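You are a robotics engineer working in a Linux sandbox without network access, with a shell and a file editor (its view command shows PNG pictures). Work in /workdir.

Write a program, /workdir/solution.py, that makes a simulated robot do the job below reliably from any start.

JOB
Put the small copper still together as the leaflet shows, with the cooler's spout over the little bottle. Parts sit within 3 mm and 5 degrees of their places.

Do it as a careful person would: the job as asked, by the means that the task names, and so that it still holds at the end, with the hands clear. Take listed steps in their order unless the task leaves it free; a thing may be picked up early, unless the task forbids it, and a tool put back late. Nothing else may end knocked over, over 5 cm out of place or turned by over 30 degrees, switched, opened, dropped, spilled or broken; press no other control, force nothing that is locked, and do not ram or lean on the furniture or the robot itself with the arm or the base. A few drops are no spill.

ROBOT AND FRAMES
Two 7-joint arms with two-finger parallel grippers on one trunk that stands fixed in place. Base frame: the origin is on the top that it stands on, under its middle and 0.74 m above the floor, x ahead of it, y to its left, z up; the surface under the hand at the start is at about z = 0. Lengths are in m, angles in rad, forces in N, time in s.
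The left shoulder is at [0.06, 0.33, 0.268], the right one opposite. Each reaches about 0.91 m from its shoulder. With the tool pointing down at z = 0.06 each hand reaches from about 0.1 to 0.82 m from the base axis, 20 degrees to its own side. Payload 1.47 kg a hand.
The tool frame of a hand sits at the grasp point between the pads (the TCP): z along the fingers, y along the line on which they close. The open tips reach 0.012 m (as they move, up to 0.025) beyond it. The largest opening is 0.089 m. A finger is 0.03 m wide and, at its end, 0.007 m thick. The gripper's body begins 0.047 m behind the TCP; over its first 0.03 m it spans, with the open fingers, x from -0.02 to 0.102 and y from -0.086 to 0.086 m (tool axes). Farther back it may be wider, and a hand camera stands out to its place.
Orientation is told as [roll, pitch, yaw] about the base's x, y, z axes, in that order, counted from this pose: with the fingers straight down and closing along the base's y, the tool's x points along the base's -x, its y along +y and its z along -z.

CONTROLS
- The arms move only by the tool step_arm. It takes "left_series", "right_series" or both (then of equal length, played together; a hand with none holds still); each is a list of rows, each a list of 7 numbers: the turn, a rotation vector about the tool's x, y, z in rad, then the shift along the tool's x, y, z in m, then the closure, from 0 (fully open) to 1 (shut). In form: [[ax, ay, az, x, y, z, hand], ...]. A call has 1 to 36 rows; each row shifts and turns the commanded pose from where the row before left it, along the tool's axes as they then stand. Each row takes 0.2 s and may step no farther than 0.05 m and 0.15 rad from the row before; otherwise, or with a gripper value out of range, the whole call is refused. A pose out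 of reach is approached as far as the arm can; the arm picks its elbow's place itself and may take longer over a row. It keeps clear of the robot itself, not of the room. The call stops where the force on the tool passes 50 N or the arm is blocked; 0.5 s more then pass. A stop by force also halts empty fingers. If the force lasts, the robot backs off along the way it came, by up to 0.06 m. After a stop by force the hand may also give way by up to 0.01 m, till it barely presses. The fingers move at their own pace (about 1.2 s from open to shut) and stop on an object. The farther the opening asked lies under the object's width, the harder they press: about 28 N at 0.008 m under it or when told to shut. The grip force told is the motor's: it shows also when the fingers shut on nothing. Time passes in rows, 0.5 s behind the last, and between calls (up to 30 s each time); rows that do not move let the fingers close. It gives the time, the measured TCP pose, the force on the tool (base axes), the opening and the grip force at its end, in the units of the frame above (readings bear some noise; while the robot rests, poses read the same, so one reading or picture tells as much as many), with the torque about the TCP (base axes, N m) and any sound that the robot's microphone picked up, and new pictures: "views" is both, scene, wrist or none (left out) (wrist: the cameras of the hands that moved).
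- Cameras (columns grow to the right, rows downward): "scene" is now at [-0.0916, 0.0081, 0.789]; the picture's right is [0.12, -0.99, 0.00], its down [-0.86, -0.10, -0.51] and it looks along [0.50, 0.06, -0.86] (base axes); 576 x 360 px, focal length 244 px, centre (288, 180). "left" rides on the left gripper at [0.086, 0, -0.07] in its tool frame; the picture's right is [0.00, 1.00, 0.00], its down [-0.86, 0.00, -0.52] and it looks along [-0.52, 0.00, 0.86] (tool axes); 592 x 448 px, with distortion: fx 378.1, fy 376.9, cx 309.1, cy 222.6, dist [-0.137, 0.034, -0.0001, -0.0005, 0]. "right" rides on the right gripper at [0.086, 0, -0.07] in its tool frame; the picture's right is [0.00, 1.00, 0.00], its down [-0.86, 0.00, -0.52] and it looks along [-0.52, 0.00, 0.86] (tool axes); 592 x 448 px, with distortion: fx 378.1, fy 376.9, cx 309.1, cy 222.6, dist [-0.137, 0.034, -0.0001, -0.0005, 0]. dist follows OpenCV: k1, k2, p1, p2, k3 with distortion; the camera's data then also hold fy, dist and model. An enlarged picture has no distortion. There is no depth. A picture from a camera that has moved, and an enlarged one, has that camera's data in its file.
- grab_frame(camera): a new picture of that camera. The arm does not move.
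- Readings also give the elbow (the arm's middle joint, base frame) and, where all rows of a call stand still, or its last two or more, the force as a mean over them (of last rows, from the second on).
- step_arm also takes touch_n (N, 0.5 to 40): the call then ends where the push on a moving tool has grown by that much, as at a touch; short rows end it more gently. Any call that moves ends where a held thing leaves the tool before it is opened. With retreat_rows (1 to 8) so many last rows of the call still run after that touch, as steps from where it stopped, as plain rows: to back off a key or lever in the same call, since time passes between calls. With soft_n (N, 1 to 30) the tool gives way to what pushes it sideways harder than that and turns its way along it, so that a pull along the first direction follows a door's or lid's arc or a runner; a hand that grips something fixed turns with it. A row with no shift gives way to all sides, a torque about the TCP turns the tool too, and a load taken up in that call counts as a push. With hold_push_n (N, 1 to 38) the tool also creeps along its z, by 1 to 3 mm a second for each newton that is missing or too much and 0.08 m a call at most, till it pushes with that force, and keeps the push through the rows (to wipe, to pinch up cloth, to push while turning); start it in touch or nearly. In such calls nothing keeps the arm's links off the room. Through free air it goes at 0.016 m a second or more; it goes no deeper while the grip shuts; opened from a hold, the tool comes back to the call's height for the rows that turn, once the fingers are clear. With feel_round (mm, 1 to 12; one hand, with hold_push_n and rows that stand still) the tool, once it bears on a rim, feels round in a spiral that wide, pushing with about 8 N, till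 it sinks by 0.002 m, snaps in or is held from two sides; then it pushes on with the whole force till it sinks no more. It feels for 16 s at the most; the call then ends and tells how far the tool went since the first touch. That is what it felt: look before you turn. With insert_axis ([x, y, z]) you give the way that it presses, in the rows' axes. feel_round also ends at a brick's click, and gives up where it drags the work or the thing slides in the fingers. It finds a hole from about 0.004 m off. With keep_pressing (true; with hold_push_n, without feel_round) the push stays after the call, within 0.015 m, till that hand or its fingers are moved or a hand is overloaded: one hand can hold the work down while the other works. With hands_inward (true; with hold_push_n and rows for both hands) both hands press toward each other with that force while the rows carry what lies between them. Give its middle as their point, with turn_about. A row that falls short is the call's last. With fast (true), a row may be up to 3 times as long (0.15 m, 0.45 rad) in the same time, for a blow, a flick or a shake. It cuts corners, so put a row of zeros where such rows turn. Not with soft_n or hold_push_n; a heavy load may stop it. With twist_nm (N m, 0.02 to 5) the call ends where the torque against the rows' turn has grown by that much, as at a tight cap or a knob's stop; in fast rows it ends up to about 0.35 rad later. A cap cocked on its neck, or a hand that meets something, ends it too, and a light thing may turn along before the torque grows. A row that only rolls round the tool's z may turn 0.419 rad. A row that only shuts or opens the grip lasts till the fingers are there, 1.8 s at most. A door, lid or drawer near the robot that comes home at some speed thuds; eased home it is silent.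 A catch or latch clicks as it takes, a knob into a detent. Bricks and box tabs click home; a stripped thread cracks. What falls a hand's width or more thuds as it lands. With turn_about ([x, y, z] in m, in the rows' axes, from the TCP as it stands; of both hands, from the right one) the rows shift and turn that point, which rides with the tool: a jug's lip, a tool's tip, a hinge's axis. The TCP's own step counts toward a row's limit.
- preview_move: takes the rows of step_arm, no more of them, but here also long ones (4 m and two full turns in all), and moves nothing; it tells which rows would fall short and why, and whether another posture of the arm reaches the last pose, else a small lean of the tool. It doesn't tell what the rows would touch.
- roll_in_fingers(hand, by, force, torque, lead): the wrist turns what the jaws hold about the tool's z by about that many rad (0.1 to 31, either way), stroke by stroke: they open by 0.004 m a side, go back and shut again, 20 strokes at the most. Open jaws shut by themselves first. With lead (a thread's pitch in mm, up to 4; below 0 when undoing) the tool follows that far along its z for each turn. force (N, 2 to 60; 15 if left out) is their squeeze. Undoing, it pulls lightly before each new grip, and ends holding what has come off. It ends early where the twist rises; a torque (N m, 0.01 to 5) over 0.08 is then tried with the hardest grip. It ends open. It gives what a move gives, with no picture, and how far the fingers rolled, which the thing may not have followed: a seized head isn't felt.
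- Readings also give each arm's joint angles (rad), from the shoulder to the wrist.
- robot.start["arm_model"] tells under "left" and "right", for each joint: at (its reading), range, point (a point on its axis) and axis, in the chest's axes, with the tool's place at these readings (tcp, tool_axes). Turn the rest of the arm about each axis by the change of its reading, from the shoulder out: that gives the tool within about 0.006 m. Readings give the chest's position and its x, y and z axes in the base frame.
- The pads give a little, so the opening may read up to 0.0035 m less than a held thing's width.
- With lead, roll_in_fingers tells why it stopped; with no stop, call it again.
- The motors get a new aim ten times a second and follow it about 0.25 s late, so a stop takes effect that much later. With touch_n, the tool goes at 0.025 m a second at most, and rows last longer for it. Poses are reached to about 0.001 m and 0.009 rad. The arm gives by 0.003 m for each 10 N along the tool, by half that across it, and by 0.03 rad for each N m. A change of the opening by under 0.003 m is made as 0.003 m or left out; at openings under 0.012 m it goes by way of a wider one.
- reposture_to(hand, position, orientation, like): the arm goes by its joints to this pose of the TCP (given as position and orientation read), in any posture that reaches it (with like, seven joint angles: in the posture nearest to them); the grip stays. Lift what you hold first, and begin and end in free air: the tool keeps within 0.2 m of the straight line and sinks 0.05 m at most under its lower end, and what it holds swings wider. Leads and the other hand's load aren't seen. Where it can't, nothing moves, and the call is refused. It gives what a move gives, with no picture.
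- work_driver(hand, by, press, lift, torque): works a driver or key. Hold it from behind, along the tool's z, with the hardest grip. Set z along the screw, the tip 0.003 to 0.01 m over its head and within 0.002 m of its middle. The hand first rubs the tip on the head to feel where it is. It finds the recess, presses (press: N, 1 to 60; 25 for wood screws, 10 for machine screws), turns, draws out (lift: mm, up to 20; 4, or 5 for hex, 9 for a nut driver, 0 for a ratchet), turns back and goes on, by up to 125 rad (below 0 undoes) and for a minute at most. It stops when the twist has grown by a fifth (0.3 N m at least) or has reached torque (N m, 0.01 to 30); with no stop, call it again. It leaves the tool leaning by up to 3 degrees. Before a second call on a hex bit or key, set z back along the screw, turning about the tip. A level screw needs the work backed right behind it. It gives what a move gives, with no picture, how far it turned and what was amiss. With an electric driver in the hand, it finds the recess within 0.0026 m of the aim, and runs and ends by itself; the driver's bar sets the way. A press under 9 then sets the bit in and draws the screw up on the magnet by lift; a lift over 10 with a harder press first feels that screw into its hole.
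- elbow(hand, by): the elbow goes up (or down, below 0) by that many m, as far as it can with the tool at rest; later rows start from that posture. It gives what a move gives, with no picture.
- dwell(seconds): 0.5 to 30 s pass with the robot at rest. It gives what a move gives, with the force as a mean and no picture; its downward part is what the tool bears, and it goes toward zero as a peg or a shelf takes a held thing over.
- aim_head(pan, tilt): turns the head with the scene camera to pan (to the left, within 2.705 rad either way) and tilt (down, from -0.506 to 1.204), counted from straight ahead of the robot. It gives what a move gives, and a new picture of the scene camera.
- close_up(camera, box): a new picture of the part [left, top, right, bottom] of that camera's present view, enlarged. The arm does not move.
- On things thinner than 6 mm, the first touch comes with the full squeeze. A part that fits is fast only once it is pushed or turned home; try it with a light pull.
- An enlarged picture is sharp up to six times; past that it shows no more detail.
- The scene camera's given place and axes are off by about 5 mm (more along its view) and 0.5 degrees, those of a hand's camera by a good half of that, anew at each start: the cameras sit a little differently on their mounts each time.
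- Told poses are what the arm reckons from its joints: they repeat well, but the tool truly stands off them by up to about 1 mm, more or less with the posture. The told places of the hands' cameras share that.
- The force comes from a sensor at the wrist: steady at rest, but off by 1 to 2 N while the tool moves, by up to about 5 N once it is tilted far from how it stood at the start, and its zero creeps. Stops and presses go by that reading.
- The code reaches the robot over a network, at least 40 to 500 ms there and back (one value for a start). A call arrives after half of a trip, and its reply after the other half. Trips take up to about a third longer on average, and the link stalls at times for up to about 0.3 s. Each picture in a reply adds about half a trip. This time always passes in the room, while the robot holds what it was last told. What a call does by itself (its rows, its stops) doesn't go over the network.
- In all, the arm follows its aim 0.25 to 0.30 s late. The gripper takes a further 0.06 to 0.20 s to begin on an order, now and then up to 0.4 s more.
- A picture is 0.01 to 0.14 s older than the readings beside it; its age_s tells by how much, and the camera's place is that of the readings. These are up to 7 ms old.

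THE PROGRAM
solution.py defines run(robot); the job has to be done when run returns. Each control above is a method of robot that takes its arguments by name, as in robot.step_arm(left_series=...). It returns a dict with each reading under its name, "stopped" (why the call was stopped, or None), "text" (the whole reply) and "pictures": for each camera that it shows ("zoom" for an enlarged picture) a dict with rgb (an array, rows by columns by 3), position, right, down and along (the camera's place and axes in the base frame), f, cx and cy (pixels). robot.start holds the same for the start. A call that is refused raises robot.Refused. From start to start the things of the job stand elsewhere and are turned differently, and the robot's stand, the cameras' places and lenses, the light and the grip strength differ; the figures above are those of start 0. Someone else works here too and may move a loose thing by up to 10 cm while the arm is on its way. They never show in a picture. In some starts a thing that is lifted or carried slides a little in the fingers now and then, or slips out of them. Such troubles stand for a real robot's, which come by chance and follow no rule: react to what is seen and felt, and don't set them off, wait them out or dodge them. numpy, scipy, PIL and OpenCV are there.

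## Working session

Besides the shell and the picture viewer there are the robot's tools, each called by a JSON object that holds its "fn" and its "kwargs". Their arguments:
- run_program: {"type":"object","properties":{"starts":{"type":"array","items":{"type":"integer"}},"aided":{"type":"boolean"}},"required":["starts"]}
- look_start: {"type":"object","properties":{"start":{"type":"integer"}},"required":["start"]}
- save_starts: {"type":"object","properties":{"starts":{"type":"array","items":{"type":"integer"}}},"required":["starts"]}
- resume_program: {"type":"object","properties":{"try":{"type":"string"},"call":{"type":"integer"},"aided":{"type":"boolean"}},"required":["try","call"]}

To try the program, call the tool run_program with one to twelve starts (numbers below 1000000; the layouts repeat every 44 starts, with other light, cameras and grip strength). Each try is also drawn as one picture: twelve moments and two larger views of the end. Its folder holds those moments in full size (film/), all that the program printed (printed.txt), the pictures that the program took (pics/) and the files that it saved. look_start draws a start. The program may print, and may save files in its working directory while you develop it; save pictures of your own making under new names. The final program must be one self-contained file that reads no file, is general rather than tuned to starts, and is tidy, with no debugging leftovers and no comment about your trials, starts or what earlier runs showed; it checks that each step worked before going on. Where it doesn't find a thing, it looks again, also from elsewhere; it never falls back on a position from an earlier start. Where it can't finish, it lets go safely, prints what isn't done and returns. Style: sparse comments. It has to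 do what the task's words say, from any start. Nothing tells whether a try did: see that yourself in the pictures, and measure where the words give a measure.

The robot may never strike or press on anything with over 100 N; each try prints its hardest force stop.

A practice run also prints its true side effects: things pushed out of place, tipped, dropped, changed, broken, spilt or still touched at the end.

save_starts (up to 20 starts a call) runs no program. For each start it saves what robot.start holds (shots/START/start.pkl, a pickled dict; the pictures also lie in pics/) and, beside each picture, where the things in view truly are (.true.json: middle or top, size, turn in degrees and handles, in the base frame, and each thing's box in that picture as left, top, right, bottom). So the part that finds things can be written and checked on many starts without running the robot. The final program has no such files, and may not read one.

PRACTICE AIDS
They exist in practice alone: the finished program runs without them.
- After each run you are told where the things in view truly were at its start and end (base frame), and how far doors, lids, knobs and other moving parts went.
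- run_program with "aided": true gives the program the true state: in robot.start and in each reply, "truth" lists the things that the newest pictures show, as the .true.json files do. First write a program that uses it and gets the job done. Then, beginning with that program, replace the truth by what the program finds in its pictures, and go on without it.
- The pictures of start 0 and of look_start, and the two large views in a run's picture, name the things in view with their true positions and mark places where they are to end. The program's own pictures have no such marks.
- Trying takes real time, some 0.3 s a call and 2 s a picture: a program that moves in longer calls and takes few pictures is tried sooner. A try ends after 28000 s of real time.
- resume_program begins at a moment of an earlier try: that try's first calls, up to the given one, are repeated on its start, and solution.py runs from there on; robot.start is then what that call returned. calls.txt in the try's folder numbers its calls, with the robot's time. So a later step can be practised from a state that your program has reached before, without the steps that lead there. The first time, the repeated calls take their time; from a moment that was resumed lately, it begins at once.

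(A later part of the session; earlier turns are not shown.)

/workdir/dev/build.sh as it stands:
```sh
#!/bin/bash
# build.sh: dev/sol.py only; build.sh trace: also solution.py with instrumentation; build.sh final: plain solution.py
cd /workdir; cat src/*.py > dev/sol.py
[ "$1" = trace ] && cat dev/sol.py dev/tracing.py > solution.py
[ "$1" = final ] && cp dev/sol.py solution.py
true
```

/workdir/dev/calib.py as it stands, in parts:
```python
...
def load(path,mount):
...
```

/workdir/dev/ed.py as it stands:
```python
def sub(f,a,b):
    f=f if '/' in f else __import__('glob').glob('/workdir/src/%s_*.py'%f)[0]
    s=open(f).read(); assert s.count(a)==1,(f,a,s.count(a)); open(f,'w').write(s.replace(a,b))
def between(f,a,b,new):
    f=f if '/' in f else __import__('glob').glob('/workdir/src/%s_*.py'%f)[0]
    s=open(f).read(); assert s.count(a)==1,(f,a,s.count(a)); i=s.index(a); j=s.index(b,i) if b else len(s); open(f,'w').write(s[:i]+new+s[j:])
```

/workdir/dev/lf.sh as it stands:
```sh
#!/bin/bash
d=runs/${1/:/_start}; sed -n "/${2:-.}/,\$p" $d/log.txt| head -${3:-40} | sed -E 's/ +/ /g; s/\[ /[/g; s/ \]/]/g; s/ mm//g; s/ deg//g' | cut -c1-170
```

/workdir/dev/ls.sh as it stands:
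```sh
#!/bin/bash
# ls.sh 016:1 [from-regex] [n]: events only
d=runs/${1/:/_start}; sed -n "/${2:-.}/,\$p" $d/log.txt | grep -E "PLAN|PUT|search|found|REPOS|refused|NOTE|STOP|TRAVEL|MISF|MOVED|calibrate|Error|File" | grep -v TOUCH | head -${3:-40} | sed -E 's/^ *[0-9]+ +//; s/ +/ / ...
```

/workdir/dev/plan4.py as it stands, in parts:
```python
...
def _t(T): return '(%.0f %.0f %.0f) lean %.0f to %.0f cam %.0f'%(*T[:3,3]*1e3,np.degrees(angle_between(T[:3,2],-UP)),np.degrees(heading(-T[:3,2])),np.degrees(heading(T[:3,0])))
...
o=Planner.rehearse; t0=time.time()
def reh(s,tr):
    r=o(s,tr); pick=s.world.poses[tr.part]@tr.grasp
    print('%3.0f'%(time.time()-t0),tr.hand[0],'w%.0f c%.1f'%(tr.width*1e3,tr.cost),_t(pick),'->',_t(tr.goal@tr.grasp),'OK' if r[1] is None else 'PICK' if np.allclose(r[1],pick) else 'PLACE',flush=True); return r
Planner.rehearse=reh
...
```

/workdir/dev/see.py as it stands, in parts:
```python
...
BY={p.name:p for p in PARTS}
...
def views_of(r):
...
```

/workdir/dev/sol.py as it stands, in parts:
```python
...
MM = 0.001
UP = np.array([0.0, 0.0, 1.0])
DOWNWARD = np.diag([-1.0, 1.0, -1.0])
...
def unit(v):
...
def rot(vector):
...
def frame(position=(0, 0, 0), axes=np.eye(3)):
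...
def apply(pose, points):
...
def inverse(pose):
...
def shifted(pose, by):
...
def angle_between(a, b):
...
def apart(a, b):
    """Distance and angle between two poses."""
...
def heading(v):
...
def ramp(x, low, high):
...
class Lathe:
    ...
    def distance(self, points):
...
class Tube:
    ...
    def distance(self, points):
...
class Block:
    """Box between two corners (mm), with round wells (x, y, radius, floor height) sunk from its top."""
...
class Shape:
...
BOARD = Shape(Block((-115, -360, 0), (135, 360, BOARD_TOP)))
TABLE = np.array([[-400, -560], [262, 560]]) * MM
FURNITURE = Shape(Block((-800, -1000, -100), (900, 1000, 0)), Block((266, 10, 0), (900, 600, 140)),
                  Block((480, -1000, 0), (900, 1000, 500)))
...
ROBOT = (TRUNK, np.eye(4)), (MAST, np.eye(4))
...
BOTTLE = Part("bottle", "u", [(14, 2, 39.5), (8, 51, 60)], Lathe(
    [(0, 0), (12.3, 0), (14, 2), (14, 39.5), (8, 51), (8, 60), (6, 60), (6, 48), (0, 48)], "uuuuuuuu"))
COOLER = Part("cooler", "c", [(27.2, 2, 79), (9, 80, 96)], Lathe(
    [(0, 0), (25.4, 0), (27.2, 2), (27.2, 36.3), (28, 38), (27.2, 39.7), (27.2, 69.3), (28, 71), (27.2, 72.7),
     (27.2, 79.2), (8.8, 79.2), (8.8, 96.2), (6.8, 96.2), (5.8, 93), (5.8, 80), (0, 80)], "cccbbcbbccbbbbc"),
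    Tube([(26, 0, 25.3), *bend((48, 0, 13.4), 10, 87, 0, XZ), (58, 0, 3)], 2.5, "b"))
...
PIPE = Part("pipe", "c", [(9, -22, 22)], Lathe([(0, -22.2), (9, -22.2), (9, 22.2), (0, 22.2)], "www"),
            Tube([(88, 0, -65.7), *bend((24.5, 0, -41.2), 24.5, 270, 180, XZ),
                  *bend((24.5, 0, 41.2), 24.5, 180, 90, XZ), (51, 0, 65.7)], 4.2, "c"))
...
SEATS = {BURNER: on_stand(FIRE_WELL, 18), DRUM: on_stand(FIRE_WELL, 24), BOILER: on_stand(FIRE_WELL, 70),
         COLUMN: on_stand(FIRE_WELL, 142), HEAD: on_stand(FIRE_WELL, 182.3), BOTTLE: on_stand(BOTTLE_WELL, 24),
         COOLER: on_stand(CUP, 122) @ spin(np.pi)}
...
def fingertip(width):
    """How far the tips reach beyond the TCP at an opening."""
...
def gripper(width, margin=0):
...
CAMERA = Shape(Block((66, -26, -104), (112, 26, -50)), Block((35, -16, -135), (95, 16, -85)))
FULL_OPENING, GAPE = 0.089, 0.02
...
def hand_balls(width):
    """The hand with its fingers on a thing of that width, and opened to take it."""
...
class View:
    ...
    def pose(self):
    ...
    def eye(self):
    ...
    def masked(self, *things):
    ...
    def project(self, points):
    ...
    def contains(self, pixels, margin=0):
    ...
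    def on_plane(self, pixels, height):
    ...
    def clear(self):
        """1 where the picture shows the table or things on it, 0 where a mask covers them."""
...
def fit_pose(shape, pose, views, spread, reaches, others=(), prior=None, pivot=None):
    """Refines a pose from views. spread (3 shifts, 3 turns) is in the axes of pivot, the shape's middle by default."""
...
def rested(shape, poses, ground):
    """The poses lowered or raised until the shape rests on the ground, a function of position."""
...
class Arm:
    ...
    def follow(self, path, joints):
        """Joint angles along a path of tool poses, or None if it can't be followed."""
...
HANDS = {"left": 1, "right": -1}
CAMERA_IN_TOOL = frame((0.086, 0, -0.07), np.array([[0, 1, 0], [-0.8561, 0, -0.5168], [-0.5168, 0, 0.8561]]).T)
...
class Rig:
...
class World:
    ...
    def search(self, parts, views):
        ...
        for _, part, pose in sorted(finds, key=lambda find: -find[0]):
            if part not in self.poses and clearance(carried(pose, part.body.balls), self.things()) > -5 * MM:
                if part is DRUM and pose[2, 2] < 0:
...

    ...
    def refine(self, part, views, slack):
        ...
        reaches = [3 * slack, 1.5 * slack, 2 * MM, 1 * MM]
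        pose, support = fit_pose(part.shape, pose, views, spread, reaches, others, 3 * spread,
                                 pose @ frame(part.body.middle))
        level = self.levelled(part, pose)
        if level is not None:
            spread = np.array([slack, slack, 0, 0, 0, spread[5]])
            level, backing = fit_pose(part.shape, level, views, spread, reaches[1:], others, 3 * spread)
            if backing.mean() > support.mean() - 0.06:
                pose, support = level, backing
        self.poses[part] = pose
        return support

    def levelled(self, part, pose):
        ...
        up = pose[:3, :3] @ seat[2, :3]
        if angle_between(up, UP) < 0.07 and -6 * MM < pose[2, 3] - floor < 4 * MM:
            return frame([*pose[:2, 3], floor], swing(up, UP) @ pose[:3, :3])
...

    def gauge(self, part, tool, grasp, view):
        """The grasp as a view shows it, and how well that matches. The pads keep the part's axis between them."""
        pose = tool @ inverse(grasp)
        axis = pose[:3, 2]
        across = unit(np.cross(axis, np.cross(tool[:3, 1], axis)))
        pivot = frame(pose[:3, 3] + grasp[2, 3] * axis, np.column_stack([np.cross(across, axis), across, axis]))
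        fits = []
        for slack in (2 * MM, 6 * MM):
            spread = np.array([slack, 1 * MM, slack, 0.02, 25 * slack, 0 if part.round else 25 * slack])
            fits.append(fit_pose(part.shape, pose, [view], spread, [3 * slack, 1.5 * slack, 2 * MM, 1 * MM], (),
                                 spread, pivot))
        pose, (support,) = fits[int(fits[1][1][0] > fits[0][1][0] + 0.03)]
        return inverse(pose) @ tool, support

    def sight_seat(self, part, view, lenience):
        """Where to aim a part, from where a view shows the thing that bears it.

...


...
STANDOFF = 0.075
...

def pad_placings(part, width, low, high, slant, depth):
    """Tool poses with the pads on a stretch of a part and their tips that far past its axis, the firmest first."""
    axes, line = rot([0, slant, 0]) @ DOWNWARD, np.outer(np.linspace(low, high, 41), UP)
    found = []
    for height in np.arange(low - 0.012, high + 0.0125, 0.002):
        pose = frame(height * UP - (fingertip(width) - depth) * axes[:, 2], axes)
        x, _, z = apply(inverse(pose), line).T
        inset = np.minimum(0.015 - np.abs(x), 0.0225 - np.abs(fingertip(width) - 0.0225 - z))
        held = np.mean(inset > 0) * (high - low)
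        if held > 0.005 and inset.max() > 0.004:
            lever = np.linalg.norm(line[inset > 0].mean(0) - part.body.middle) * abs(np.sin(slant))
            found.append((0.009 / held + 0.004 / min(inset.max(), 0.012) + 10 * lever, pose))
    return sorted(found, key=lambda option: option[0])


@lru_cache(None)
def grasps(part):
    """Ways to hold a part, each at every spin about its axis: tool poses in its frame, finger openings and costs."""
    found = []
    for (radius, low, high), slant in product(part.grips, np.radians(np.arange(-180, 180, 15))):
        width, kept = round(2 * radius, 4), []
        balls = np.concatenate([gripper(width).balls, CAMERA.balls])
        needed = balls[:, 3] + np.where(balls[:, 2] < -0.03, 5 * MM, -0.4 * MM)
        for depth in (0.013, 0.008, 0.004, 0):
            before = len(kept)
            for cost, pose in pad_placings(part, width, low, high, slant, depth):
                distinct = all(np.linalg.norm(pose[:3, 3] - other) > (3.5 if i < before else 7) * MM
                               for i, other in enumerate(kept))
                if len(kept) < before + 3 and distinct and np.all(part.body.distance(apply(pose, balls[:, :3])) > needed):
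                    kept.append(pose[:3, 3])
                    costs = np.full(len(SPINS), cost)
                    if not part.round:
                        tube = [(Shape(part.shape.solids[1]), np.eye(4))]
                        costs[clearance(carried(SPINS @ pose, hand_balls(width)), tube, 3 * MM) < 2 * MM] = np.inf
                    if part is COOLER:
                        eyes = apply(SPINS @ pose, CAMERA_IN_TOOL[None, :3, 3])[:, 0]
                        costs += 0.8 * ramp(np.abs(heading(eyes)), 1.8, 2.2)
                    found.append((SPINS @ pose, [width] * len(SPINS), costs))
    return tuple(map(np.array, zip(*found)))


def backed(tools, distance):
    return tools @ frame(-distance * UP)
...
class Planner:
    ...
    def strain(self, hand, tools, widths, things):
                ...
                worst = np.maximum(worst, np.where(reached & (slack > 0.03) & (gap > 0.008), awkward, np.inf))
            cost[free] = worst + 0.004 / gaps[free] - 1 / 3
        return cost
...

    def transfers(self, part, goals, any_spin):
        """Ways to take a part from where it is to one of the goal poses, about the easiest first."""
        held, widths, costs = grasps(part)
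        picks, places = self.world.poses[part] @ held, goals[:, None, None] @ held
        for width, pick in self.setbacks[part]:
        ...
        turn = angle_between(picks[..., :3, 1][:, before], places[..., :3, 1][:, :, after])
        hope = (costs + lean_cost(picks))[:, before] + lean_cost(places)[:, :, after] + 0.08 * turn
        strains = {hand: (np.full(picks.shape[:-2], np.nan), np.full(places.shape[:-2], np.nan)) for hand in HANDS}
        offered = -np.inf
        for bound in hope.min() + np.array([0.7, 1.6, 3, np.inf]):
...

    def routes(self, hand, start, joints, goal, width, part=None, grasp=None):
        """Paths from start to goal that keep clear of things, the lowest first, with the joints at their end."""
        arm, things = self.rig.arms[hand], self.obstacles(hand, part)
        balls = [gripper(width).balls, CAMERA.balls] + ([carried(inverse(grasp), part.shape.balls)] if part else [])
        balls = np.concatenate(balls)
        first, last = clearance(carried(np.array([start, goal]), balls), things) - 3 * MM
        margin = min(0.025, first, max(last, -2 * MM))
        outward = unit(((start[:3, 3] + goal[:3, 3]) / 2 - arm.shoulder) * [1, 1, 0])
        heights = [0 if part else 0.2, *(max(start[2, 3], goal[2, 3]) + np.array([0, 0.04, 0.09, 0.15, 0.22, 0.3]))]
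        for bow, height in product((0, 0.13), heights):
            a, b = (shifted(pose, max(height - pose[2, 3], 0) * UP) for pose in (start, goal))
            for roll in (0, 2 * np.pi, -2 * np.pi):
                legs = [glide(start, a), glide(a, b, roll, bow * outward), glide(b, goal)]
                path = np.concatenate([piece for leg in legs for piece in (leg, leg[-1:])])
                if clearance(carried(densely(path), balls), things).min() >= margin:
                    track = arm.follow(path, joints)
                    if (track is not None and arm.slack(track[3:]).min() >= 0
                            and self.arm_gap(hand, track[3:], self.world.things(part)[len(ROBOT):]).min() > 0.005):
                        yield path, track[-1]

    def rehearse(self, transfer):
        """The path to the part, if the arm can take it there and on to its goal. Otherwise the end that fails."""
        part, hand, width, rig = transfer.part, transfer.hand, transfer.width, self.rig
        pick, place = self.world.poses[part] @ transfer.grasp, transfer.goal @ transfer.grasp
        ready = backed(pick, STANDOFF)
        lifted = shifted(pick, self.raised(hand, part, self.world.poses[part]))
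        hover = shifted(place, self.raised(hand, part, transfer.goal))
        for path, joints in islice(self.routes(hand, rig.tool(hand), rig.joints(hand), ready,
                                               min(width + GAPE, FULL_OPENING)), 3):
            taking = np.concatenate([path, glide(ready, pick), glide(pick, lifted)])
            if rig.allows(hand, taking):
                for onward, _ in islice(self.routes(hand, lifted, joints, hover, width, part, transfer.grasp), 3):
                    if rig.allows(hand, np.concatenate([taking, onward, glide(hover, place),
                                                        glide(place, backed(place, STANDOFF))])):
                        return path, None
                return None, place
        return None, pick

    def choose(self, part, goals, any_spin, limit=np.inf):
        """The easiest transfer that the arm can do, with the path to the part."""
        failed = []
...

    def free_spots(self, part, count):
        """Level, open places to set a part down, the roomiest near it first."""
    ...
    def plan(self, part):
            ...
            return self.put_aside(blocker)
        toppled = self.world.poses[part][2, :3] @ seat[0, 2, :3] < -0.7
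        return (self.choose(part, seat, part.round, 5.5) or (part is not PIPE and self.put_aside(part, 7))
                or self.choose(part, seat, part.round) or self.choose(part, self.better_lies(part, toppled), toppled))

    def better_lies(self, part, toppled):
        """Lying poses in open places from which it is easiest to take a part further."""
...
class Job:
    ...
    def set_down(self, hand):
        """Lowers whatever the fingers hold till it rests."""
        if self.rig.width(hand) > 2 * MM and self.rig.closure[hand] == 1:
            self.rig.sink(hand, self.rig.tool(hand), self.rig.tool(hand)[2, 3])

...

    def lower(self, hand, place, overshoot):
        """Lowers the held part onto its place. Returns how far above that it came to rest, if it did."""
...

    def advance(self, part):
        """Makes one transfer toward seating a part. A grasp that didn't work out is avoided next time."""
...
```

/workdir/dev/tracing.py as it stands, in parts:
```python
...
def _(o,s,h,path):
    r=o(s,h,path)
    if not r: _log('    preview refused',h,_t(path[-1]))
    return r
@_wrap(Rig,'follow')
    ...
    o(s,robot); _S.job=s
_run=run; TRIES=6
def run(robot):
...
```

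```bash
cd /workdir && dev/ls.sh 016:25 "PLAN column" 12; dev/lf.sh 016:25 "PLAN column" 12 | cut -c1-130; grep -E "search" runs/016_start25/log.txt | tail -3; python3 dev/see.py 016:25 0 -w >/dev/null; python3 - <<'EOF'
import sys; sys.path.insert(0,'dev')
from see import *
D=views_of('016:25'); print(len(D), D[-1]['board'][:3,3], D[-1]['truth']['brass lavender column'])
c=np.array([0.608,0.374,0.027])
print([(i,d['cam'],d['view'].project(c).astype(int).tolist()) for i,d in enumerate(D[:55]) if i>22 and d['view'].contains(d['view'].project(c))])
EOF
```

```text
95 PLAN column 58s l w53 c1.6 pick (547 383 40) lean 17 to 158 cam 173 place (444 381 52) lean 17 to 113 cam 128 STAGING column
113 PUT column True misfit 99.09 [71.2 272.8 -105.3] [47. 77.3 -32.7]
114 PLAN column 7s l w53 c3.5 pick (457 359 53) lean 31 to -70 cam -46 place (364 139 188) lean 60 to 75 cam -105
122 STOP step_arm stopped in row 6 (left hand): the held thing left the tool
122 TRAVEL FAILED left (364 139 218) lean 60 to 75 cam -105 [-0.3 -0.1 0.5 2.1 -0.4 1.4 -0.6]
132 PUT column False misfit inf lost
151 search ['column'] 
151 found column NOT
162 preview refused right (170 19 323) lean 14 to -57 cam 123
162 preview refused right (170 19 323) lean 14 to -57 cam 123
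165 search ['column'] 
165 found column NOT
 614 95 PLAN column 58s l w53 c1.6 pick (547 383 40) lean 17 to 158 cam 173 place (444 381 52) lean 17 to 113 cam 128 STAGING colu
 615 96 grip l 73 ->72.8 F [0.3 -0.7 0.1]
 628 98 go l 42 (527 391 112) lean 17 to 158 cam 173 off [-0.8 -0.4 -0.7] [0.1 0. -0.3] F [0.5 -0.7 -0.3] w72.8 
 629 99 refine #32 column sup 0.43 0.33 (522.3 386.2 26.5) tilt 89.7 to -8 moved [-2. 1.4 0.7] [0.2 1.3 0.2] |err [-0.9 0.7 0.6] t
 631 100 go l 1 (529 391 103) lean 16 to 158 cam 173 off [-0. 1. -0.7] [-0. -0.2 0.1] F [0.5 -0.7 -0.3] w72.8 
 635 101 go l 2 {'touch_n': 5} (545 384 40) lean 16 to 158 cam 173 off [0. -0.1 0.7] [0. 0.2 0.] F [0.4 -0.7 -0.2] w72.8 
 639 102 grip l 0 ->52.4 F [0.5 -0.5 0.]
 641 103 go l 1 (546 384 71) lean 16 to 157 cam 173 off [-1. -0.1 0.3] [0. 0. 0.] F [0.6 -0.5 -1.5] w52.4 
 648 104 go l 11 (444 381 82) lean 17 to 113 cam 128 off [1.2 -0.7 -0.1] [-0. 0.1 0.] F [0.4 -0.5 -1.3] w52.4 
 650 105 gauge #33 column sup 0.49 in tool [0.6 0.1 2.3] [0.1 -2.6 0.3] |err [-1. 1.3 0.1] tilt 86 yaw -149.0
 652 106 go l 1 (444 381 83) lean 15 to 111 cam 128 off [-0.3 0.3 0.3] [0.4 -0.3 0.1] F [0.6 -0.8 -0.8] w52.4 
 654 107 go l 1 {'touch_n': 5} (444 381 72) lean 15 to 111 cam 128 off [-0.5 -0.6 -0.7] [-0.2 0.2 0.1] F [0.6 -0.7 -0.7] w52.4 
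1284 245 search ['column'] views [82, 83, 84, 85, 86, 87, 88, 89, 90]
1350 259 search ['column'] views [82, 83, 84, 85, 86, 87, 88, 89, 90, 91, 92, 93, 94, 95, 96]
1435 273 search ['column'] views [82, 83, 84, 85, 86, 87, 88, 89, 90, 91, 92, 93, 94, 95, 96, 97, 98, 99, 100, 101, 102]
103 [ 0.4  0.1 -0. ] {'name': 'brass lavender column', 'centre': [0.608, 0.374, 0.027], 'size': [0.053, 0.053, 0.052], 'yaw': -153.0, 'tilt': 90, 'foot_top_z': [-0.011, 0.064]}
[(23, 'right', [450, 316]), (24, 'right', [436, 299]), (26, 'scene', [126, 79]), (31, 'scene', [126, 79]), (32, 'left', [314, 266]), (33, 'left', [524, 335]), (34, 'left', [482, 298]), (35, 'scene', [344, 10]), (36, 'scene', [126, 79]), (40, 'scene', [126, 79]), (41, 'left', [109, 257]), (43, 'left', [136, 411]), (44, 'left', [510, 395]), (48, 'right', [506, 391]), (49, 'left', [219, 117]), (50, 'left', [247, 445])]
```

```bash
cd /workdir && python3 dev/see.py 016:25 40 41 49 50 -w -r; dev/lf.sh 016:25 "PLAN column 7s" 18 | cut -c1-130
```

```text
 690 114 PLAN column 7s l w53 c3.5 pick (457 359 53) lean 31 to -70 cam -46 place (364 139 188) lean 60 to 75 cam -105
 691 115 grip l 73 ->72.8 F [0.3 -0.5 0.]
 696 116 go l 16 (470 323 118) lean 31 to -70 cam -46 off [0.6 0.2 -0.] [0.1 0.2 -0.] F [-0.7 -1.5 0.1] w72.8 
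 698 117 refine #37 column sup 0.45 0.17 (430.4 397.7 37.2) tilt 88.9 to -52 moved [-0.7 1.1 0.5] [0.1 0. -0.3] |err [0.3 0.2 -0.3
 699 118 go l 1 (467 329 109) lean 31 to -71 cam -46 off [-0.4 -0.4 0.] [0.1 -0.3 -0.2] F [-0.5 -1.8 -0.1] w72.8 
 703 119 go l 2 {'touch_n': 5} (456 360 54) lean 31 to -71 cam -46 off [-1. 0.3 -0.] [0.1 0.3 -0.1] F [-0.9 -1.6 0.] w72.8 
 707 120 grip l 0 ->52.8 F [-1. -1.9 -0.1]
 709 121 go l 1 (456 360 84) lean 31 to -70 cam -46 off [0.3 0.4 -0.9] [-0.2 -0.1 0.] F [-1. -1.4 -1.3] w52.8 
 714 122 STOP step_arm stopped in row 6 (left hand): the held thing left the tool
 714 122 go l 24 (364 139 218) lean 60 to 75 cam -105 off [91.8 221.1 39.8] [92. 10.1 49.6] F [-0.5 -1.6 -0.5] w8.0 SHORT
 714 122 TRAVEL FAILED left (364 139 218) lean 60 to 75 cam -105 [-0.3 -0.1 0.5 2.1 -0.4 1.4 -0.6]
 756 127 STOP step_arm stopped in row 3 (left hand): TOUCH
 756 127 go l 172 {'touch_n': 4} (456 360 0) lean 30 to -70 cam -46 off [0.2 0.9 40.9] [-0.5 -0.5 0.5] F [-0.8 -1.4 0.3] w0.0 SHOR
 760 128 grip l 73 ->73.2 F [-0.1 -1. 1.4]
 766 129 go l 2 {'touch_n': 12} (469 325 106) lean 30 to -70 cam -46 off [-0.4 -0.6 -0.] [0.1 -0.1 -0.1] F [-0.6 -1.3 -0.1] w73.2 
 774 131 go l 16 (280 550 400) lean 0 to -180 cam -94 off [0.1 0.6 -1.] [-0.1 0. 0.2] F [0.5 -0.8 0.3] w73.2 
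 775 132 refine #38 column sup 0.07 0.03 (427.0 401.3 26.7) tilt 91.3 to -51 moved [-2.9 2.8 2.8] [2.5 2. 0.9] |err [-164.6 7.1 -0
 775 132 PUT column False misfit inf lost
```

View /tmp/a.png

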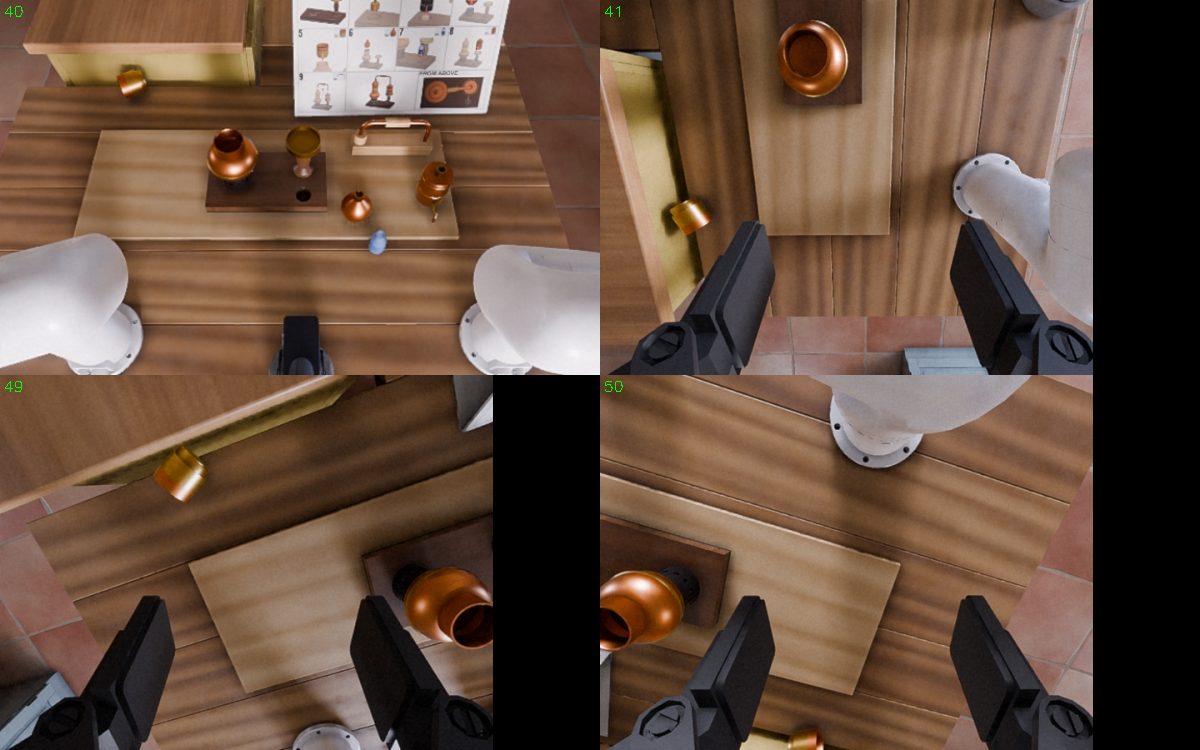

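```bash
cd /workdir && python3 - <<'EOF'
import sys; sys.path.insert(0,'dev')
from see import *
D=views_of('016:25'); B=D[-1]['board']
print([ (n,D[n]['view'].size) for n in (40,41,49)], B[:3,3]*1e3)
def ray(n,u,v,k):
    w=D[n]['view']; p=np.array([u,v])*k
    r=w.pose[:3,:3]@np.array([*((p-w.centre)/w.f),1]); return w.eye,r
k40=D[40]['view'].size[0]/600; k=D[41]['view'].size[1]/375
def plane(n,a,b,k):
    e,r1=ray(n,*a,k); _,r2=ray(n,*b,k); nn=unit(np.cross(r1,r2)); return nn,nn@e
# top front edge
P=[plane(40,(25,43),(245,43),k40),plane(41,(3,62),(70,300),k),plane(49,(0,120),(300,0),k)]
for y in (0.25,0.4):
    A=np.array([[p[0][0],p[0][2]] for p in P]); b=np.array([p[1]-p[0][1]*y for p in P]); s=np.linalg.lstsq(A,b,rcond=None); print('top edge x,z',(s[0]-[B[0,3],0])*1e3,s[1])
for n,pts,kk in ((40,[(65,86),(250,86)],k40),(41,[(62,62),(100,260)],k),(49,[(125,108),(340,25)],k)):
    print('foot',n,[(D[n]['view'].on_plane(np.array(p)*kk,0)-B[:3,3])*1e3 for p in pts])
print('table corners',[(D[40]['view'].on_plane(np.array(p)*k40,0)-B[:3,3])*1e3 for p in [(22,88),(510,87),(565,245),(0,165)]],[(D[50]['view'].on_plane(np.array(p)*k,0)-B[:3,3])*1e3 for p in [(475,95),(350,370)]])
EOF
python3 - <<'EOF'
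import json,glob
t=json.load(open(glob.glob('/workdir/shots/25/pics/*scene*.true.json')[0]))
for x in (t if isinstance(t,list) else t.get('things',t)): print(x if not isinstance(x,dict) else {k:v for k,v in x.items() if k in('name','centre','size','top')})
EOF
```

```text
[(40, array([576, 360])), (41, array([592, 450])), (49, array([592, 450]))] [354.6  63.2  -0. ]
top edge x,z [287.7 101.4] [0.]
top edge x,z [288.7  98.3] [0.]
foot 40 [array([268.3, 475.2,   0. ]), array([267.4,  50.6,   0. ])]
foot 41 [array([269.2,  48. ,   0. ]), array([270.8, 422. ,   0. ])]
foot 49 [array([270.8, 399.8,   0. ]), array([269.5,  88.5,   0. ])]
table corners [array([262.5, 572.3,   0. ]), array([ 263.1, -543.3,    0. ]), array([-123.7, -558.1,    0. ]), array([ 54.3, 555.2,   0. ])] [array([-312.7,  547.8,    0. ]), array([200.2, 575.1,   0. ])]
{'name': 'spirit burner', 'centre': [0.334, 0.297, 0.034], 'size': [0.035, 0.035, 0.043]}
{'name': 'fire drum', 'centre': [0.199, 0.322, 0.028], 'size': [0.058, 0.057, 0.055]}
{'name': 'copper boiler', 'centre': [0.42, 0.255, 0.054], 'size': [0.09, 0.09, 0.084]}
{'name': 'brass lavender column', 'centre': [0.549, 0.382, 0.026], 'size': [0.053, 0.053, 0.052]}
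{'name': 'copper onion head', 'centre': [0.292, -0.104, 0.049], 'size': [0.058, 0.058, 0.074]}
{'name': 'little bottle', 'centre': [0.225, -0.14, 0.03], 'size': [0.028, 0.027, 0.06]}
{'name': 'copper cooler', 'centre': [0.313, -0.25, 0.06], 'size': [0.055, 0.09, 0.096]}
{'name': 'swan neck pipe', 'centre': [0.44, -0.185, 0.061], 'size': [0.144, 0.018, 0.098]}
{'name': 'still stand', 'centre': [0.355, 0.065, 0.072], 'size': [0.23, 0.124, 0.12]}
{'name': 'still board', 'centre': [0.365, 0.065, 0.032], 'size': [0.72, 0.25, 0.064]}
{'name': 'still leaflet', 'centre': [0.633, -0.196, 0.133], 'size': [0.42, 0.193, 0.265]}
```

```bash
cd /workdir && ls runs | tr '\n' ' '; cat > dev/tg.py <<'EOF'
import sys; sys.path.insert(0,'dev')
from see import *
NAMES={'burner':'spirit burner','drum':'fire drum','boiler':'copper boiler','column':'brass lavender column','head':'copper onion head','bottle':'little bottle','cooler':'copper cooler','pipe':'swan neck pipe'}
for r in sys.argv[1:]:
    D=views_of(r)
    for n,d in enumerate(D):
        for f in d['fits']:
            if f[0]!='gauge': continue
            part=BY[f[1]]; pose=f[2]; tool=d['tool']; grasp=inverse(pose)@tool; view=d['view']
            axis = pose[:3, 2]
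            across = unit(np.cross(axis, np.cross(tool[:3, 1], axis)))
            pad=apply(grasp,(fingertip(part.grips[0,0]*2)-0.008)*UP)
            pivot = frame(pose[:3, 3] + pad[2] * axis, np.column_stack([np.cross(across, axis), across, axis]))
            out=[]
            for turn,slack in ((0,2*MM),(0,6*MM),(-.35,5*MM),(.35,5*MM),(-.7,5*MM),(.7,5*MM)):
                spread = np.array([slack, 1 * MM, slack, 0.02, 25 * slack, 0 if part.round else 25 * slack])
                p0=pivot@frame(axes=rot([0,turn,0]))@inverse(pivot)@pose
                p,(s,)=fit_pose(part.shape, p0, [view], spread, [3 * slack, 1.5 * slack, 2 * MM, 1 * MM], (),spread, pivot)
                e=np.linalg.norm(apply(p,part.shape.middle)-d['truth'][NAMES[part.name]]['centre'])*1e3
                out.append((s,e,np.degrees(angle_between(p[:3,2],UP))))
            out=np.array(out); b=out[:2,0].max(); k=2+out[2:,0].argmax()
            if out[k,0]>b+0.02 or out[out[:2,0].argmax(),1]>3: print(r,n,part.name,'true tilt',d['truth'][NAMES[part.name]]['tilt'],' '.join('%.2f/%.0f/%.0f'%tuple(o) for o in out),flush=True)
EOF
(python3 dev/tg.py 016:38 016:0 016:1 016:2 > /tmp/p1.txt & python3 dev/tg.py 016:8 016:34 016:25 > /tmp/p2.txt; wait); cat /tmp/p1.txt /tmp/p2.txt
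```

```text
002_start1 004_start0 005_start0 006_start35 007_start35 008_start35 009_start0 009_start19 009_start34 010_start1 010_start14 010_start21 010_start25 010_start38 010_start8 011_start35 012_start3 012_start35 012_start5 012_start8 013_start0 013_start1 013_start14 013_start19 013_start2 013_start25 013_start34 013_start38 013_start5 013_start8 014_start3 015_start3 016_start0 016_start1 016_start2 016_start25 016_start34 016_start38 016_start5 016_start8 016:38 35 bottle true tilt 129 0.52/12/94 0.60/11/102 0.50/13/93 0.54/7/114 0.19/26/52 0.69/2/129
016:38 36 bottle true tilt 131 0.44/16/93 0.34/18/89 0.33/16/85 0.50/11/108 0.20/25/57 0.66/2/130
016:38 37 bottle true tilt 119 0.55/12/92 0.49/13/90 0.45/12/86 0.70/2/119 0.23/24/50 0.62/2/121
016:38 38 bottle true tilt 119 0.56/13/91 0.44/11/91 0.37/19/62 0.67/2/118 0.32/21/52 0.54/4/120
016:38 51 bottle true tilt 127 0.39/10/90 0.56/12/98 0.39/13/83 0.58/6/112 0.38/19/74 0.75/3/127
016:38 52 bottle true tilt 121 0.53/12/91 0.63/13/91 0.55/15/85 0.61/4/111 0.37/21/58 0.45/7/125
016:38 65 bottle true tilt 135 0.47/7/112 0.45/11/113 0.33/11/87 0.70/3/134 0.37/12/86 0.59/3/138
016:38 66 bottle true tilt 134 0.48/8/110 0.47/8/111 0.59/14/101 0.67/2/134 0.36/12/84 0.60/2/137
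016:38 67 bottle true tilt 134 0.48/7/110 0.48/7/110 0.58/13/101 0.69/3/134 0.35/10/84 0.61/2/137
016:38 68 bottle true tilt 63 0.32/6/107 0.40/11/107 0.55/4/75 0.32/15/138 0.55/5/74 0.38/17/151
016:38 69 bottle true tilt 64 0.40/12/109 0.41/14/103 0.52/4/78 0.32/15/140 0.57/5/75 0.43/18/152
016:38 70 bottle true tilt 64 0.40/11/108 0.42/13/102 0.53/3/77 0.32/16/146 0.55/4/75 0.43/17/152
```

```bash
cd /workdir && python3 - <<'EOF'
import sys; sys.path.insert(0,'dev')
from ed import *
sub('b','Block((266, 10, 0), (900, 600, 140))','Block((282, 10, 0), (900, 600, 140))')
sub('b','TABLE = np.array([[-400, -560], [262, 560]]) * MM','TABLE = np.array([[-400, -570], [285, 580]]) * MM')
sub('g','''            if part not in self.poses and clearance(carried(pose, part.body.balls), self.things()) > -5 * MM:''',
'''            if part not in self.poses and clearance(carried(pose, part.body.balls), self.things()) > -8 * MM:''')
sub('g','''        pose, support = fit_pose(part.shape, pose, views, spread, reaches, others, 3 * spread,
                                 pose @ frame(part.body.middle))
        level = self.levelled(part, pose)
        if level is not None:
            spread = np.array([slack, slack, 0, 0, 0, spread[5]])
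            level, backing = fit_pose(part.shape, level, views, spread, reaches[1:], others, 3 * spread)
            if backing.mean() > support.mean() - 0.06:
                pose, support = level, backing
        self.poses[part] = pose
        return support
''','''        free, support = fit_pose(part.shape, pose, views, spread, reaches, others, 3 * spread,
                                 pose @ frame(part.body.middle))
        self.poses[part], bar = free, support.mean() - 0.06
        spread *= [1, 1, 0, 0, 0, 1]
        for level in (self.levelled(part, free), self.levelled(part, pose)):
            if level is not None:
                level, backing = fit_pose(part.shape, level, views, spread, reaches[1:], others, 3 * spread)
                if backing.mean() > bar:
                    self.poses[part], support, bar = level, backing, backing.mean()
        return support
''')
sub('g','-6 * MM < pose[2, 3] - floor < 4 * MM','abs(pose[2, 3] - floor) < 6 * MM')
between('g','    def gauge(','    def sight_seat','''    def gauge(self, part, tool, grasp, view):
        """The grasp as a view shows it, and how well that matches. The pads keep the part's axis between them."""
        pose = tool @ inverse(grasp)
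        axis, pads = pose[:3, 2], apply(grasp, 0.012 * UP)
        across = unit(np.cross(axis, np.cross(tool[:3, 1], axis)))
        pivot = frame(pose[:3, 3] + pads[2] * axis, np.column_stack([np.cross(across, axis), across, axis]))
        fits = []
        for turn, slack in ((0, 2 * MM), *product((0, -0.35, 0.35, -0.7, 0.7), [6 * MM])):
            spread = np.array([slack, 1 * MM, slack, 0.02, 25 * slack, 0 if part.round else 25 * slack])
            start = pivot @ frame(axes=rot([0, turn, 0])) @ inverse(pivot) @ pose
            fitted, (support,) = fit_pose(part.shape, start, [view], spread, [3 * slack, 1.5 * slack, 2 * MM, 1 * MM],
                                          (), spread, pivot)
            fits.append((support - 8 * slack - 0.04 * bool(turn), inverse(fitted) @ tool, support))
        return max(fits, key=lambda fit: fit[0])[1:]

''')

# planning
between('h','def pad_placings','def backed','''def pad_placings(part, width, low, high, slant, depth):
    """Tool poses with the pads on a stretch of a part and their tips that far past its axis, the firmest first.

    Each comes with its cost, and with what it costs more while the part hangs sideways from the pads.
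    """
    axes, line = rot([0, slant, 0]) @ DOWNWARD, np.outer(np.linspace(low, high, 41), UP)
    found = []
    for height in np.arange(low - 0.012, high + 0.0125, 0.002):
        pose = frame(height * UP - (fingertip(width) - depth) * axes[:, 2], axes)
        x, _, z = apply(inverse(pose), line).T
        inset = np.minimum(0.015 - np.abs(x), 0.0225 - np.abs(fingertip(width) - 0.0225 - z))
        held = np.mean(inset > 0) * (high - low)
        if held > 0.005 and inset.max() > 0.004:
            lever = np.linalg.norm(line[inset > 0].mean(0) - part.body.middle)
            found.append((0.009 / held + 0.004 / min(inset.max(), 0.012), 1.5 * lever / held, pose))
    return sorted(found, key=lambda option: option[0] + option[1] * np.sin(slant) ** 2 / 2)


@lru_cache(None)
def grasps(part):
    """Ways to hold a part, each at every spin about its axis: tool poses in its frame, openings and both costs."""
    found = []
    for (radius, low, high), slant in product(part.grips, np.radians(np.arange(-180, 180, 15))):
        width, kept = round(2 * radius, 4), []
        balls = np.concatenate([gripper(width).balls, CAMERA.balls])
        needed = balls[:, 3] + np.where(balls[:, 2] < -0.03, 5 * MM, -0.4 * MM)
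        for depth in (0.013, 0.008, 0.004, 0):
            before = len(kept)
            for cost, sideways, pose in pad_placings(part, width, low, high, slant, depth):
                distinct = len(kept) < before + 3 and all(
                    np.linalg.norm(pose[:3, 3] - other) > (3.5 if i < before else 7) * MM
                    for i, other in enumerate(kept))
                if distinct and np.all(part.body.distance(apply(pose, balls[:, :3])) > needed):
                    kept.append(pose[:3, 3])
                    costs = np.full(len(SPINS), cost)
                    if not part.round:
                        tube = [(Shape(part.shape.solids[1]), np.eye(4))]
                        costs[clearance(carried(SPINS @ pose, hand_balls(width)), tube, 3 * MM) < 2 * MM] = np.inf
                    if part is COOLER:
                        eyes = apply(SPINS @ pose, CAMERA_IN_TOOL[None, :3, 3])[:, 0]
                        costs += 0.8 * ramp(np.abs(heading(eyes)), 1.8, 2.2)
                    found.append((SPINS @ pose, [width] * len(SPINS), costs, [sideways] * len(SPINS)))
    return tuple(map(np.array, zip(*found)))


''')
sub('h','cost[free] = worst + 0.004 / gaps[free] - 1 / 3','cost[free] = worst + 0.003 / gaps[free] - 0.25')
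sub('h','''    def transfers(self, part, goals, any_spin):
        """Ways to take a part from where it is to one of the goal poses, about the easiest first."""
        held, widths, costs = grasps(part)
''','''    def transfers(self, part, goals, any_spin, surcharges=0):
        """Ways to take a part from where it is to one of the goal poses, about the easiest first."""
        held, widths, costs, sideways = grasps(part)
        costs = costs + sideways * np.hypot(*self.world.poses[part][:2, 2])
''')
sub('h','''lean_cost(places)[:, :, after] + 0.08 * turn
''','''lean_cost(places)[:, :, after] + 0.08 * turn
        hope += np.reshape(surcharges, (-1, 1, 1))
''')
between('h','    def routes(','    def free_spots','''    def routes(self, hand, start, joints, goal, width, part=None, grasp=None):
        """Paths from start to goal that keep clear of things, low and roomy ones first, and the joints at their end."""
        arm, things = self.rig.arms[hand], self.obstacles(hand, part)
        balls = [gripper(width).balls, CAMERA.balls] + ([carried(inverse(grasp), part.shape.balls)] if part else [])
        balls = np.concatenate(balls)
        first, last = clearance(carried(np.array([start, goal]), balls), things) - 3 * MM
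        roomy = min(0.025, first, max(last, -2 * MM))
        outward = unit(((start[:3, 3] + goal[:3, 3]) / 2 - arm.shoulder) * [1, 1, 0])
        heights = [0 if part else 0.2, *(max(start[2, 3], goal[2, 3]) + np.array([0, 0.04, 0.09, 0.15, 0.22, 0.3]))]

        def candidates():
            tight = []
            for wide, height, roll in product((0, 1), heights, (0, 2 * np.pi, -2 * np.pi)):
                a, b = (shifted(pose, np.maximum([0.24 * wide, -np.inf, height] - pose[:3, 3], 0))
                        for pose in (start, goal))
                legs = [glide(start, a), glide(a, b, roll, 0.13 * wide * outward), glide(b, goal)]
                path = np.concatenate([piece for leg in legs for piece in (leg, leg[-1:])])
                gap = clearance(carried(densely(path), balls), things).min()
                if gap >= roomy:
                    yield path
                elif gap >= 0.007:
                    tight.append(path)
            yield from tight

        for path in candidates():
            track = arm.follow(path, joints)
            if (track is not None and arm.slack(track[3:]).min() >= 0
                    and self.arm_gap(hand, track[3:], self.world.things(part)[len(ROBOT):]).min() > 0.005):
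                yield path, track[-1]

    def rehearse(self, transfer):
        """The path to the part, if the arm can take it there and on to its goal, and whether it can take it at all."""
        part, hand, width, rig = transfer.part, transfer.hand, transfer.width, self.rig
        pick, place = self.world.poses[part] @ transfer.grasp, transfer.goal @ transfer.grasp
        ready = backed(pick, STANDOFF)
        lifted = shifted(pick, self.raised(hand, part, self.world.poses[part]))
        hover = shifted(place, self.raised(hand, part, transfer.goal))
        for path, joints in islice(self.routes(hand, rig.tool(hand), rig.joints(hand), ready,
                                               min(width + GAPE, FULL_OPENING)), 3):
            taking = np.concatenate([path, glide(ready, pick), glide(pick, lifted)])
            if rig.allows(hand, taking):
                for onward, _ in islice(self.routes(hand, lifted, joints, hover, width, part, transfer.grasp), 3):
                    if rig.allows(hand, np.concatenate([taking, onward, glide(hover, place),
                                                        glide(place, backed(place, STANDOFF))])):
                        return path, True
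                return None, True
        return None, False

    def choose(self, part, goals, any_spin, limit=np.inf, surcharges=0):
        """The easiest transfer that the arm can do, with the path to the part. Ends like failed ones are skipped."""
        blamed = []
        for transfer in self.transfers(part, goals, any_spin, surcharges) if len(goals) else ():
            if len(blamed) >= 36 or transfer.cost > limit:
                break
            hand, ends = transfer.hand, (self.world.poses[part] @ transfer.grasp, transfer.goal @ transfer.grasp)
            if all(sum(share for side, pose, share in blamed
                       if side == hand and np.all(np.less(apart(end, pose), (0.06, 0.33)))) < 1 for end in ends):
                path, takes = self.rehearse(transfer)
                if path is not None:
                    return transfer, path
                blamed += [(hand, ends[0], 0.34 if takes else 1), (hand, ends[1], float(takes))]
        return None

''')
sub('h','''        toppled = self.world.poses[part][2, :3] @ seat[0, 2, :3] < -0.7
        return (self.choose(part, seat, part.round, 5.5) or (part is not PIPE and self.put_aside(part, 7))
                or self.choose(part, seat, part.round) or self.choose(part, self.better_lies(part, toppled), toppled))
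''','''        return (self.choose(part, seat, part.round, 6) or (part is not PIPE and self.put_aside(part, 7.5))
                or self.choose(part, seat, part.round) or self.lay_better(part))
''')
between('h','    def better_lies',None,'''    def lay_better(self, part):
        """A transfer that lays a part in an open place, turned so that it is easy to take it further from there."""
        pose, lies, onward_costs = self.world.poses[part], [], []
        upside_down = pose[2, :3] @ SEATS[part][2, :3] < -0.7
        stance = frame(axes=rot([0, np.pi / 2, 0]) if upside_down else pose[:3, :3]) @ frame(-part.shape.middle)
        for spot, turn in product(self.free_spots(part, 3), SPINS[::3]):
            self.world.poses[part], = rested(part.shape, shifted(turn @ stance, spot)[None], self.world.ground)
            goals = self.world.seat(part)[None] if part is PIPE else frame(spot[None])
            for onward in islice(self.transfers(part, goals, part is not PIPE), 1):
                lies.append(self.world.poses[part])
                onward_costs.append(onward.cost)
        self.world.poses[part] = pose
        return self.choose(part, np.array(lies), upside_down, surcharges=onward_costs)
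''')

# job
sub('i','''        if self.rig.width(hand) > 2 * MM and self.rig.closure[hand] == 1:
            self.rig.sink''','''        self.rig.grip(hand, 0)
        if self.rig.width(hand) > 2 * MM:
            self.rig.sink''')
between('i','    def lower(','    def advance','''    def lower(self, hand, place):
        """Lowers the held part onto its place. Returns how far above that it came to rest, if it did."""
        rig, above = self.rig, shifted(place, 0.019 * UP)
        if rig.slide(hand, above, touch_n=5) and not rig.sink(hand, above, 0.025):
            return np.inf
        return rig.tool(hand)[2, 3] - place[2, 3]

    def regauge(self, transfer):
        """Looks how the part sits in the fingers. Returns the view with the part masked, unless that isn't clear."""
        rig, part, hand = self.rig, transfer.part, transfer.hand
        if self.holds(transfer):
            view = rig.look(hand)
            grasp, support = self.world.gauge(part, rig.tool(hand), transfer.grasp, view)
            if support > 0.22:
                transfer.grasp = grasp
                return view.masked((part.shape, rig.tool(hand) @ inverse(grasp)))
        return None

    def carry(self, transfer, goal):
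        """Takes the held part to just above a pose."""
        rise = self.planner.raised(transfer.hand, transfer.part, goal)
        return self.travel(transfer.hand, shifted(goal @ transfer.grasp, rise), transfer.part, transfer.grasp)

    def seat(self, transfer):
        """Lowers the held part into its seat, with a new look at both before each try."""
        rig, part, hand = self.rig, transfer.part, transfer.hand
        rise = self.planner.raised(hand, part, transfer.goal)
        for lenience in (0.4, 1, 1):
            view = self.regauge(transfer)
            if not view:
                break
            aim = self.world.sight_seat(part, view, lenience)
            place = frame(aim[:3, 3], (transfer.goal if part.round else aim)[:3, :3]) @ transfer.grasp
            if not self.planner.has_room(transfer, place):
                break
            rig.slide(hand, shifted(place, rise))
            if self.lower(hand, place) < 3 * MM:
                return True
            rig.slide(hand, shifted(place, rise))
        return False

    def deposit(self, transfer, goal):
        """Sets the held part down on the table, from above a pose and as near to that as the hand has room for."""
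        rig, hand = self.rig, transfer.hand
        if self.regauge(transfer) and self.planner.has_room(transfer, goal @ transfer.grasp):
            rig.slide(hand, shifted(goal @ transfer.grasp, self.planner.raised(hand, transfer.part, goal)), touch_n=5)
        self.set_down(hand)

    def put(self, transfer):
        """Takes the held part to its goal, or else back, and looks how it stands. Tells whether it got there."""
        rig, world, part, hand = self.rig, self.world, transfer.part, transfer.hand
        origin = world.poses.pop(part)
        rig.slide(hand, shifted(rig.tool(hand), self.planner.raised(hand, part, origin)))
        arrived = self.holds(transfer) and self.carry(transfer, transfer.goal)
        if arrived and apart(transfer.goal, world.seat(part))[0] > 1 * MM:
            self.deposit(transfer, transfer.goal)
        elif not (arrived and self.seat(transfer)):
            arrived = False
            rig.grip(hand, 0)
            if rig.width(hand) > 2 * MM:
                self.carry(transfer, origin)
                self.deposit(transfer, origin)
        world.poses[part] = rig.tool(hand) @ inverse(transfer.grasp)
        self.let_go(hand, transfer.width)
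        view = rig.look(hand)
        self.park(hand)
        self.confirm(part, [view, self.scene_close_up(apply(world.poses[part], part.shape.middle), 5)])
        return arrived

''')
sub('dev/tracing.py','''    r=o(s,h,path)
    if not r: _log('    preview refused',h,_t(path[-1]))
    return r''','''    rows=s.rows(h,path[np.unique(np.linspace(0,len(path)-1,36).astype(int))])
    try: text=s.robot.preview_move(**{h+'_series':rows})['text']
    except s.robot.Refused as e: text='REFUSED '+str(e)
    r='every row is in reach' in text
    if not r:
        import re
        m=re.search(r'row (\\d+)',text); at=path[np.unique(np.linspace(0,len(path)-1,36).astype(int))][min(int(m.group(1)),len(rows))-1] if m else path[-1]
        _log('    preview refused',h[0],'at',_t(at),'of',len(rows),re.sub(r'(\\d+, )+','..',' '.join(text.split()))[:230])
    return r''')
sub('dev/tracing.py',"_run=run; TRIES=6","_run=run")
sub('dev/plan4.py',"'OK' if r[1] is None else 'PICK' if np.allclose(r[1],pick) else 'PLACE'","'OK' if r[0] is not None else 'PLACE' if r[1] else 'PICK'")
EOF
bash dev/build.sh; (python3 dev/plan4.py 016:1 57 head > /tmp/p1.txt &  python3 dev/plan4.py 016:2 28 head > /tmp/p2.txt; wait); cat /tmp/p1.txt /tmp/p2.txt; python3 dev/plan4.py 016:38 34 bottle
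```

```text
  0 choose 1
  2 choose 6
  3 choose 1
  6 r w58 c9.3 (159 -209 42) lean 41 to 147 cam 161 -> (363 12 206) lean 75 to -75 cam 105 OK
True 6.124600648880005
  0 choose 1
  1 choose 6
  2 choose 1
 17 choose 16
 19 l w58 c9.4 (121 8 40) lean 5 to -14 cam 3 -> (426 402 40) lean 5 to -104 cam -87 OK
True 19.139723539352417
  0 choose 1
  1 choose 6
  2 choose 1
 16 choose 17
 19 r w28 c9.9 (159 -264 35) lean 28 to 1 cam 2 -> (316 327 47) lean 28 to -134 cam -133 OK
True 18.63435697555542
```

```bash
cd /workdir && python3 - <<'EOF'
import sys; sys.path.insert(0,'dev')
from ed import *
sub('h','''                or self.choose(part, seat, part.round) or self.lay_better(part))''','''                or self.choose(part, seat, part.round, 10) or self.lay_better(part)
                or self.choose(part, seat, part.round))''')
sub('i','''            if rig.width(hand) > 2 * MM:
                self.carry(transfer, origin)
                self.deposit(transfer, origin)
''','''            if rig.width(hand) > 2 * MM and self.carry(transfer, origin):
                self.deposit(transfer, origin)
            else:
                self.set_down(hand)
''')
EOF
bash dev/build.sh; python3 - <<'EOF'
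import sys; sys.path.insert(0,'dev')
from state import *
def _t(T): return '(%.0f %.0f %.0f) lean %.0f to %.0f cam %.0f'%(*T[:3,3]*1e3,np.degrees(angle_between(T[:3,2],-UP)),np.degrees(heading(-T[:3,2])),np.degrees(heading(T[:3,0])))
job,D=job_at('016:38',34); part=BOTTLE; P=job.planner; w=job.world
held,widths,costs,side=grasps(part); picks=w.poses[part]@held
ok=(lean_cost(picks)<1.2)
for hand in HANDS:
    T=picks[ok]; st=P.strain(hand,T,np.broadcast_to(widths,ok.shape)[ok],P.obstacles(hand,part)); tot=st+lean_cost(T)+costs[ok]+side[ok]
    print(hand,ok.sum(),np.isfinite(st).sum())
    for i in np.argsort(tot)[:6]: print('  %.1f strain %.1f grasp %.1f side %.1f'%(tot[i],st[i],costs[ok][i],side[ok][i]),_t(T[i]))
EOF
```

```text
left 944 0
  inf strain inf grasp 0.6 side 0.4 (171 -266 22) lean 46 to -14 cam 16
  inf strain inf grasp 0.6 side 0.4 (171 -264 22) lean 43 to 1 cam 2
  inf strain inf grasp 0.6 side 0.4 (171 -261 22) lean 45 to 16 cam -12
  inf strain inf grasp 0.6 side 0.3 (163 -266 22) lean 46 to -14 cam 16
  inf strain inf grasp 0.6 side 0.3 (163 -264 22) lean 43 to 1 cam 2
  inf strain inf grasp 0.6 side 0.3 (163 -262 22) lean 45 to 16 cam -12
right 944 14
  3.9 strain 2.0 grasp 1.3 side 0.1 (159 -264 35) lean 28 to 1 cam 2
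  3.9 strain 2.3 grasp 0.9 side 0.2 (163 -264 32) lean 28 to 1 cam 2
  4.1 strain 2.0 grasp 0.9 side 0.7 (171 -264 32) lean 28 to 1 cam -178
  4.1 strain 2.0 grasp 0.9 side 0.7 (171 -264 32) lean 28 to 1 cam 2
  4.4 strain 1.7 grasp 1.3 side 0.8 (167 -264 35) lean 28 to 1 cam 2
  4.4 strain 2.7 grasp 1.0 side 0.1 (155 -264 31) lean 28 to 1 cam 2
```

```bash
cd /workdir && bash dev/build.sh trace; rm -rf runs/01[2345]_* runs/011_*
```

```text
(no output)
```

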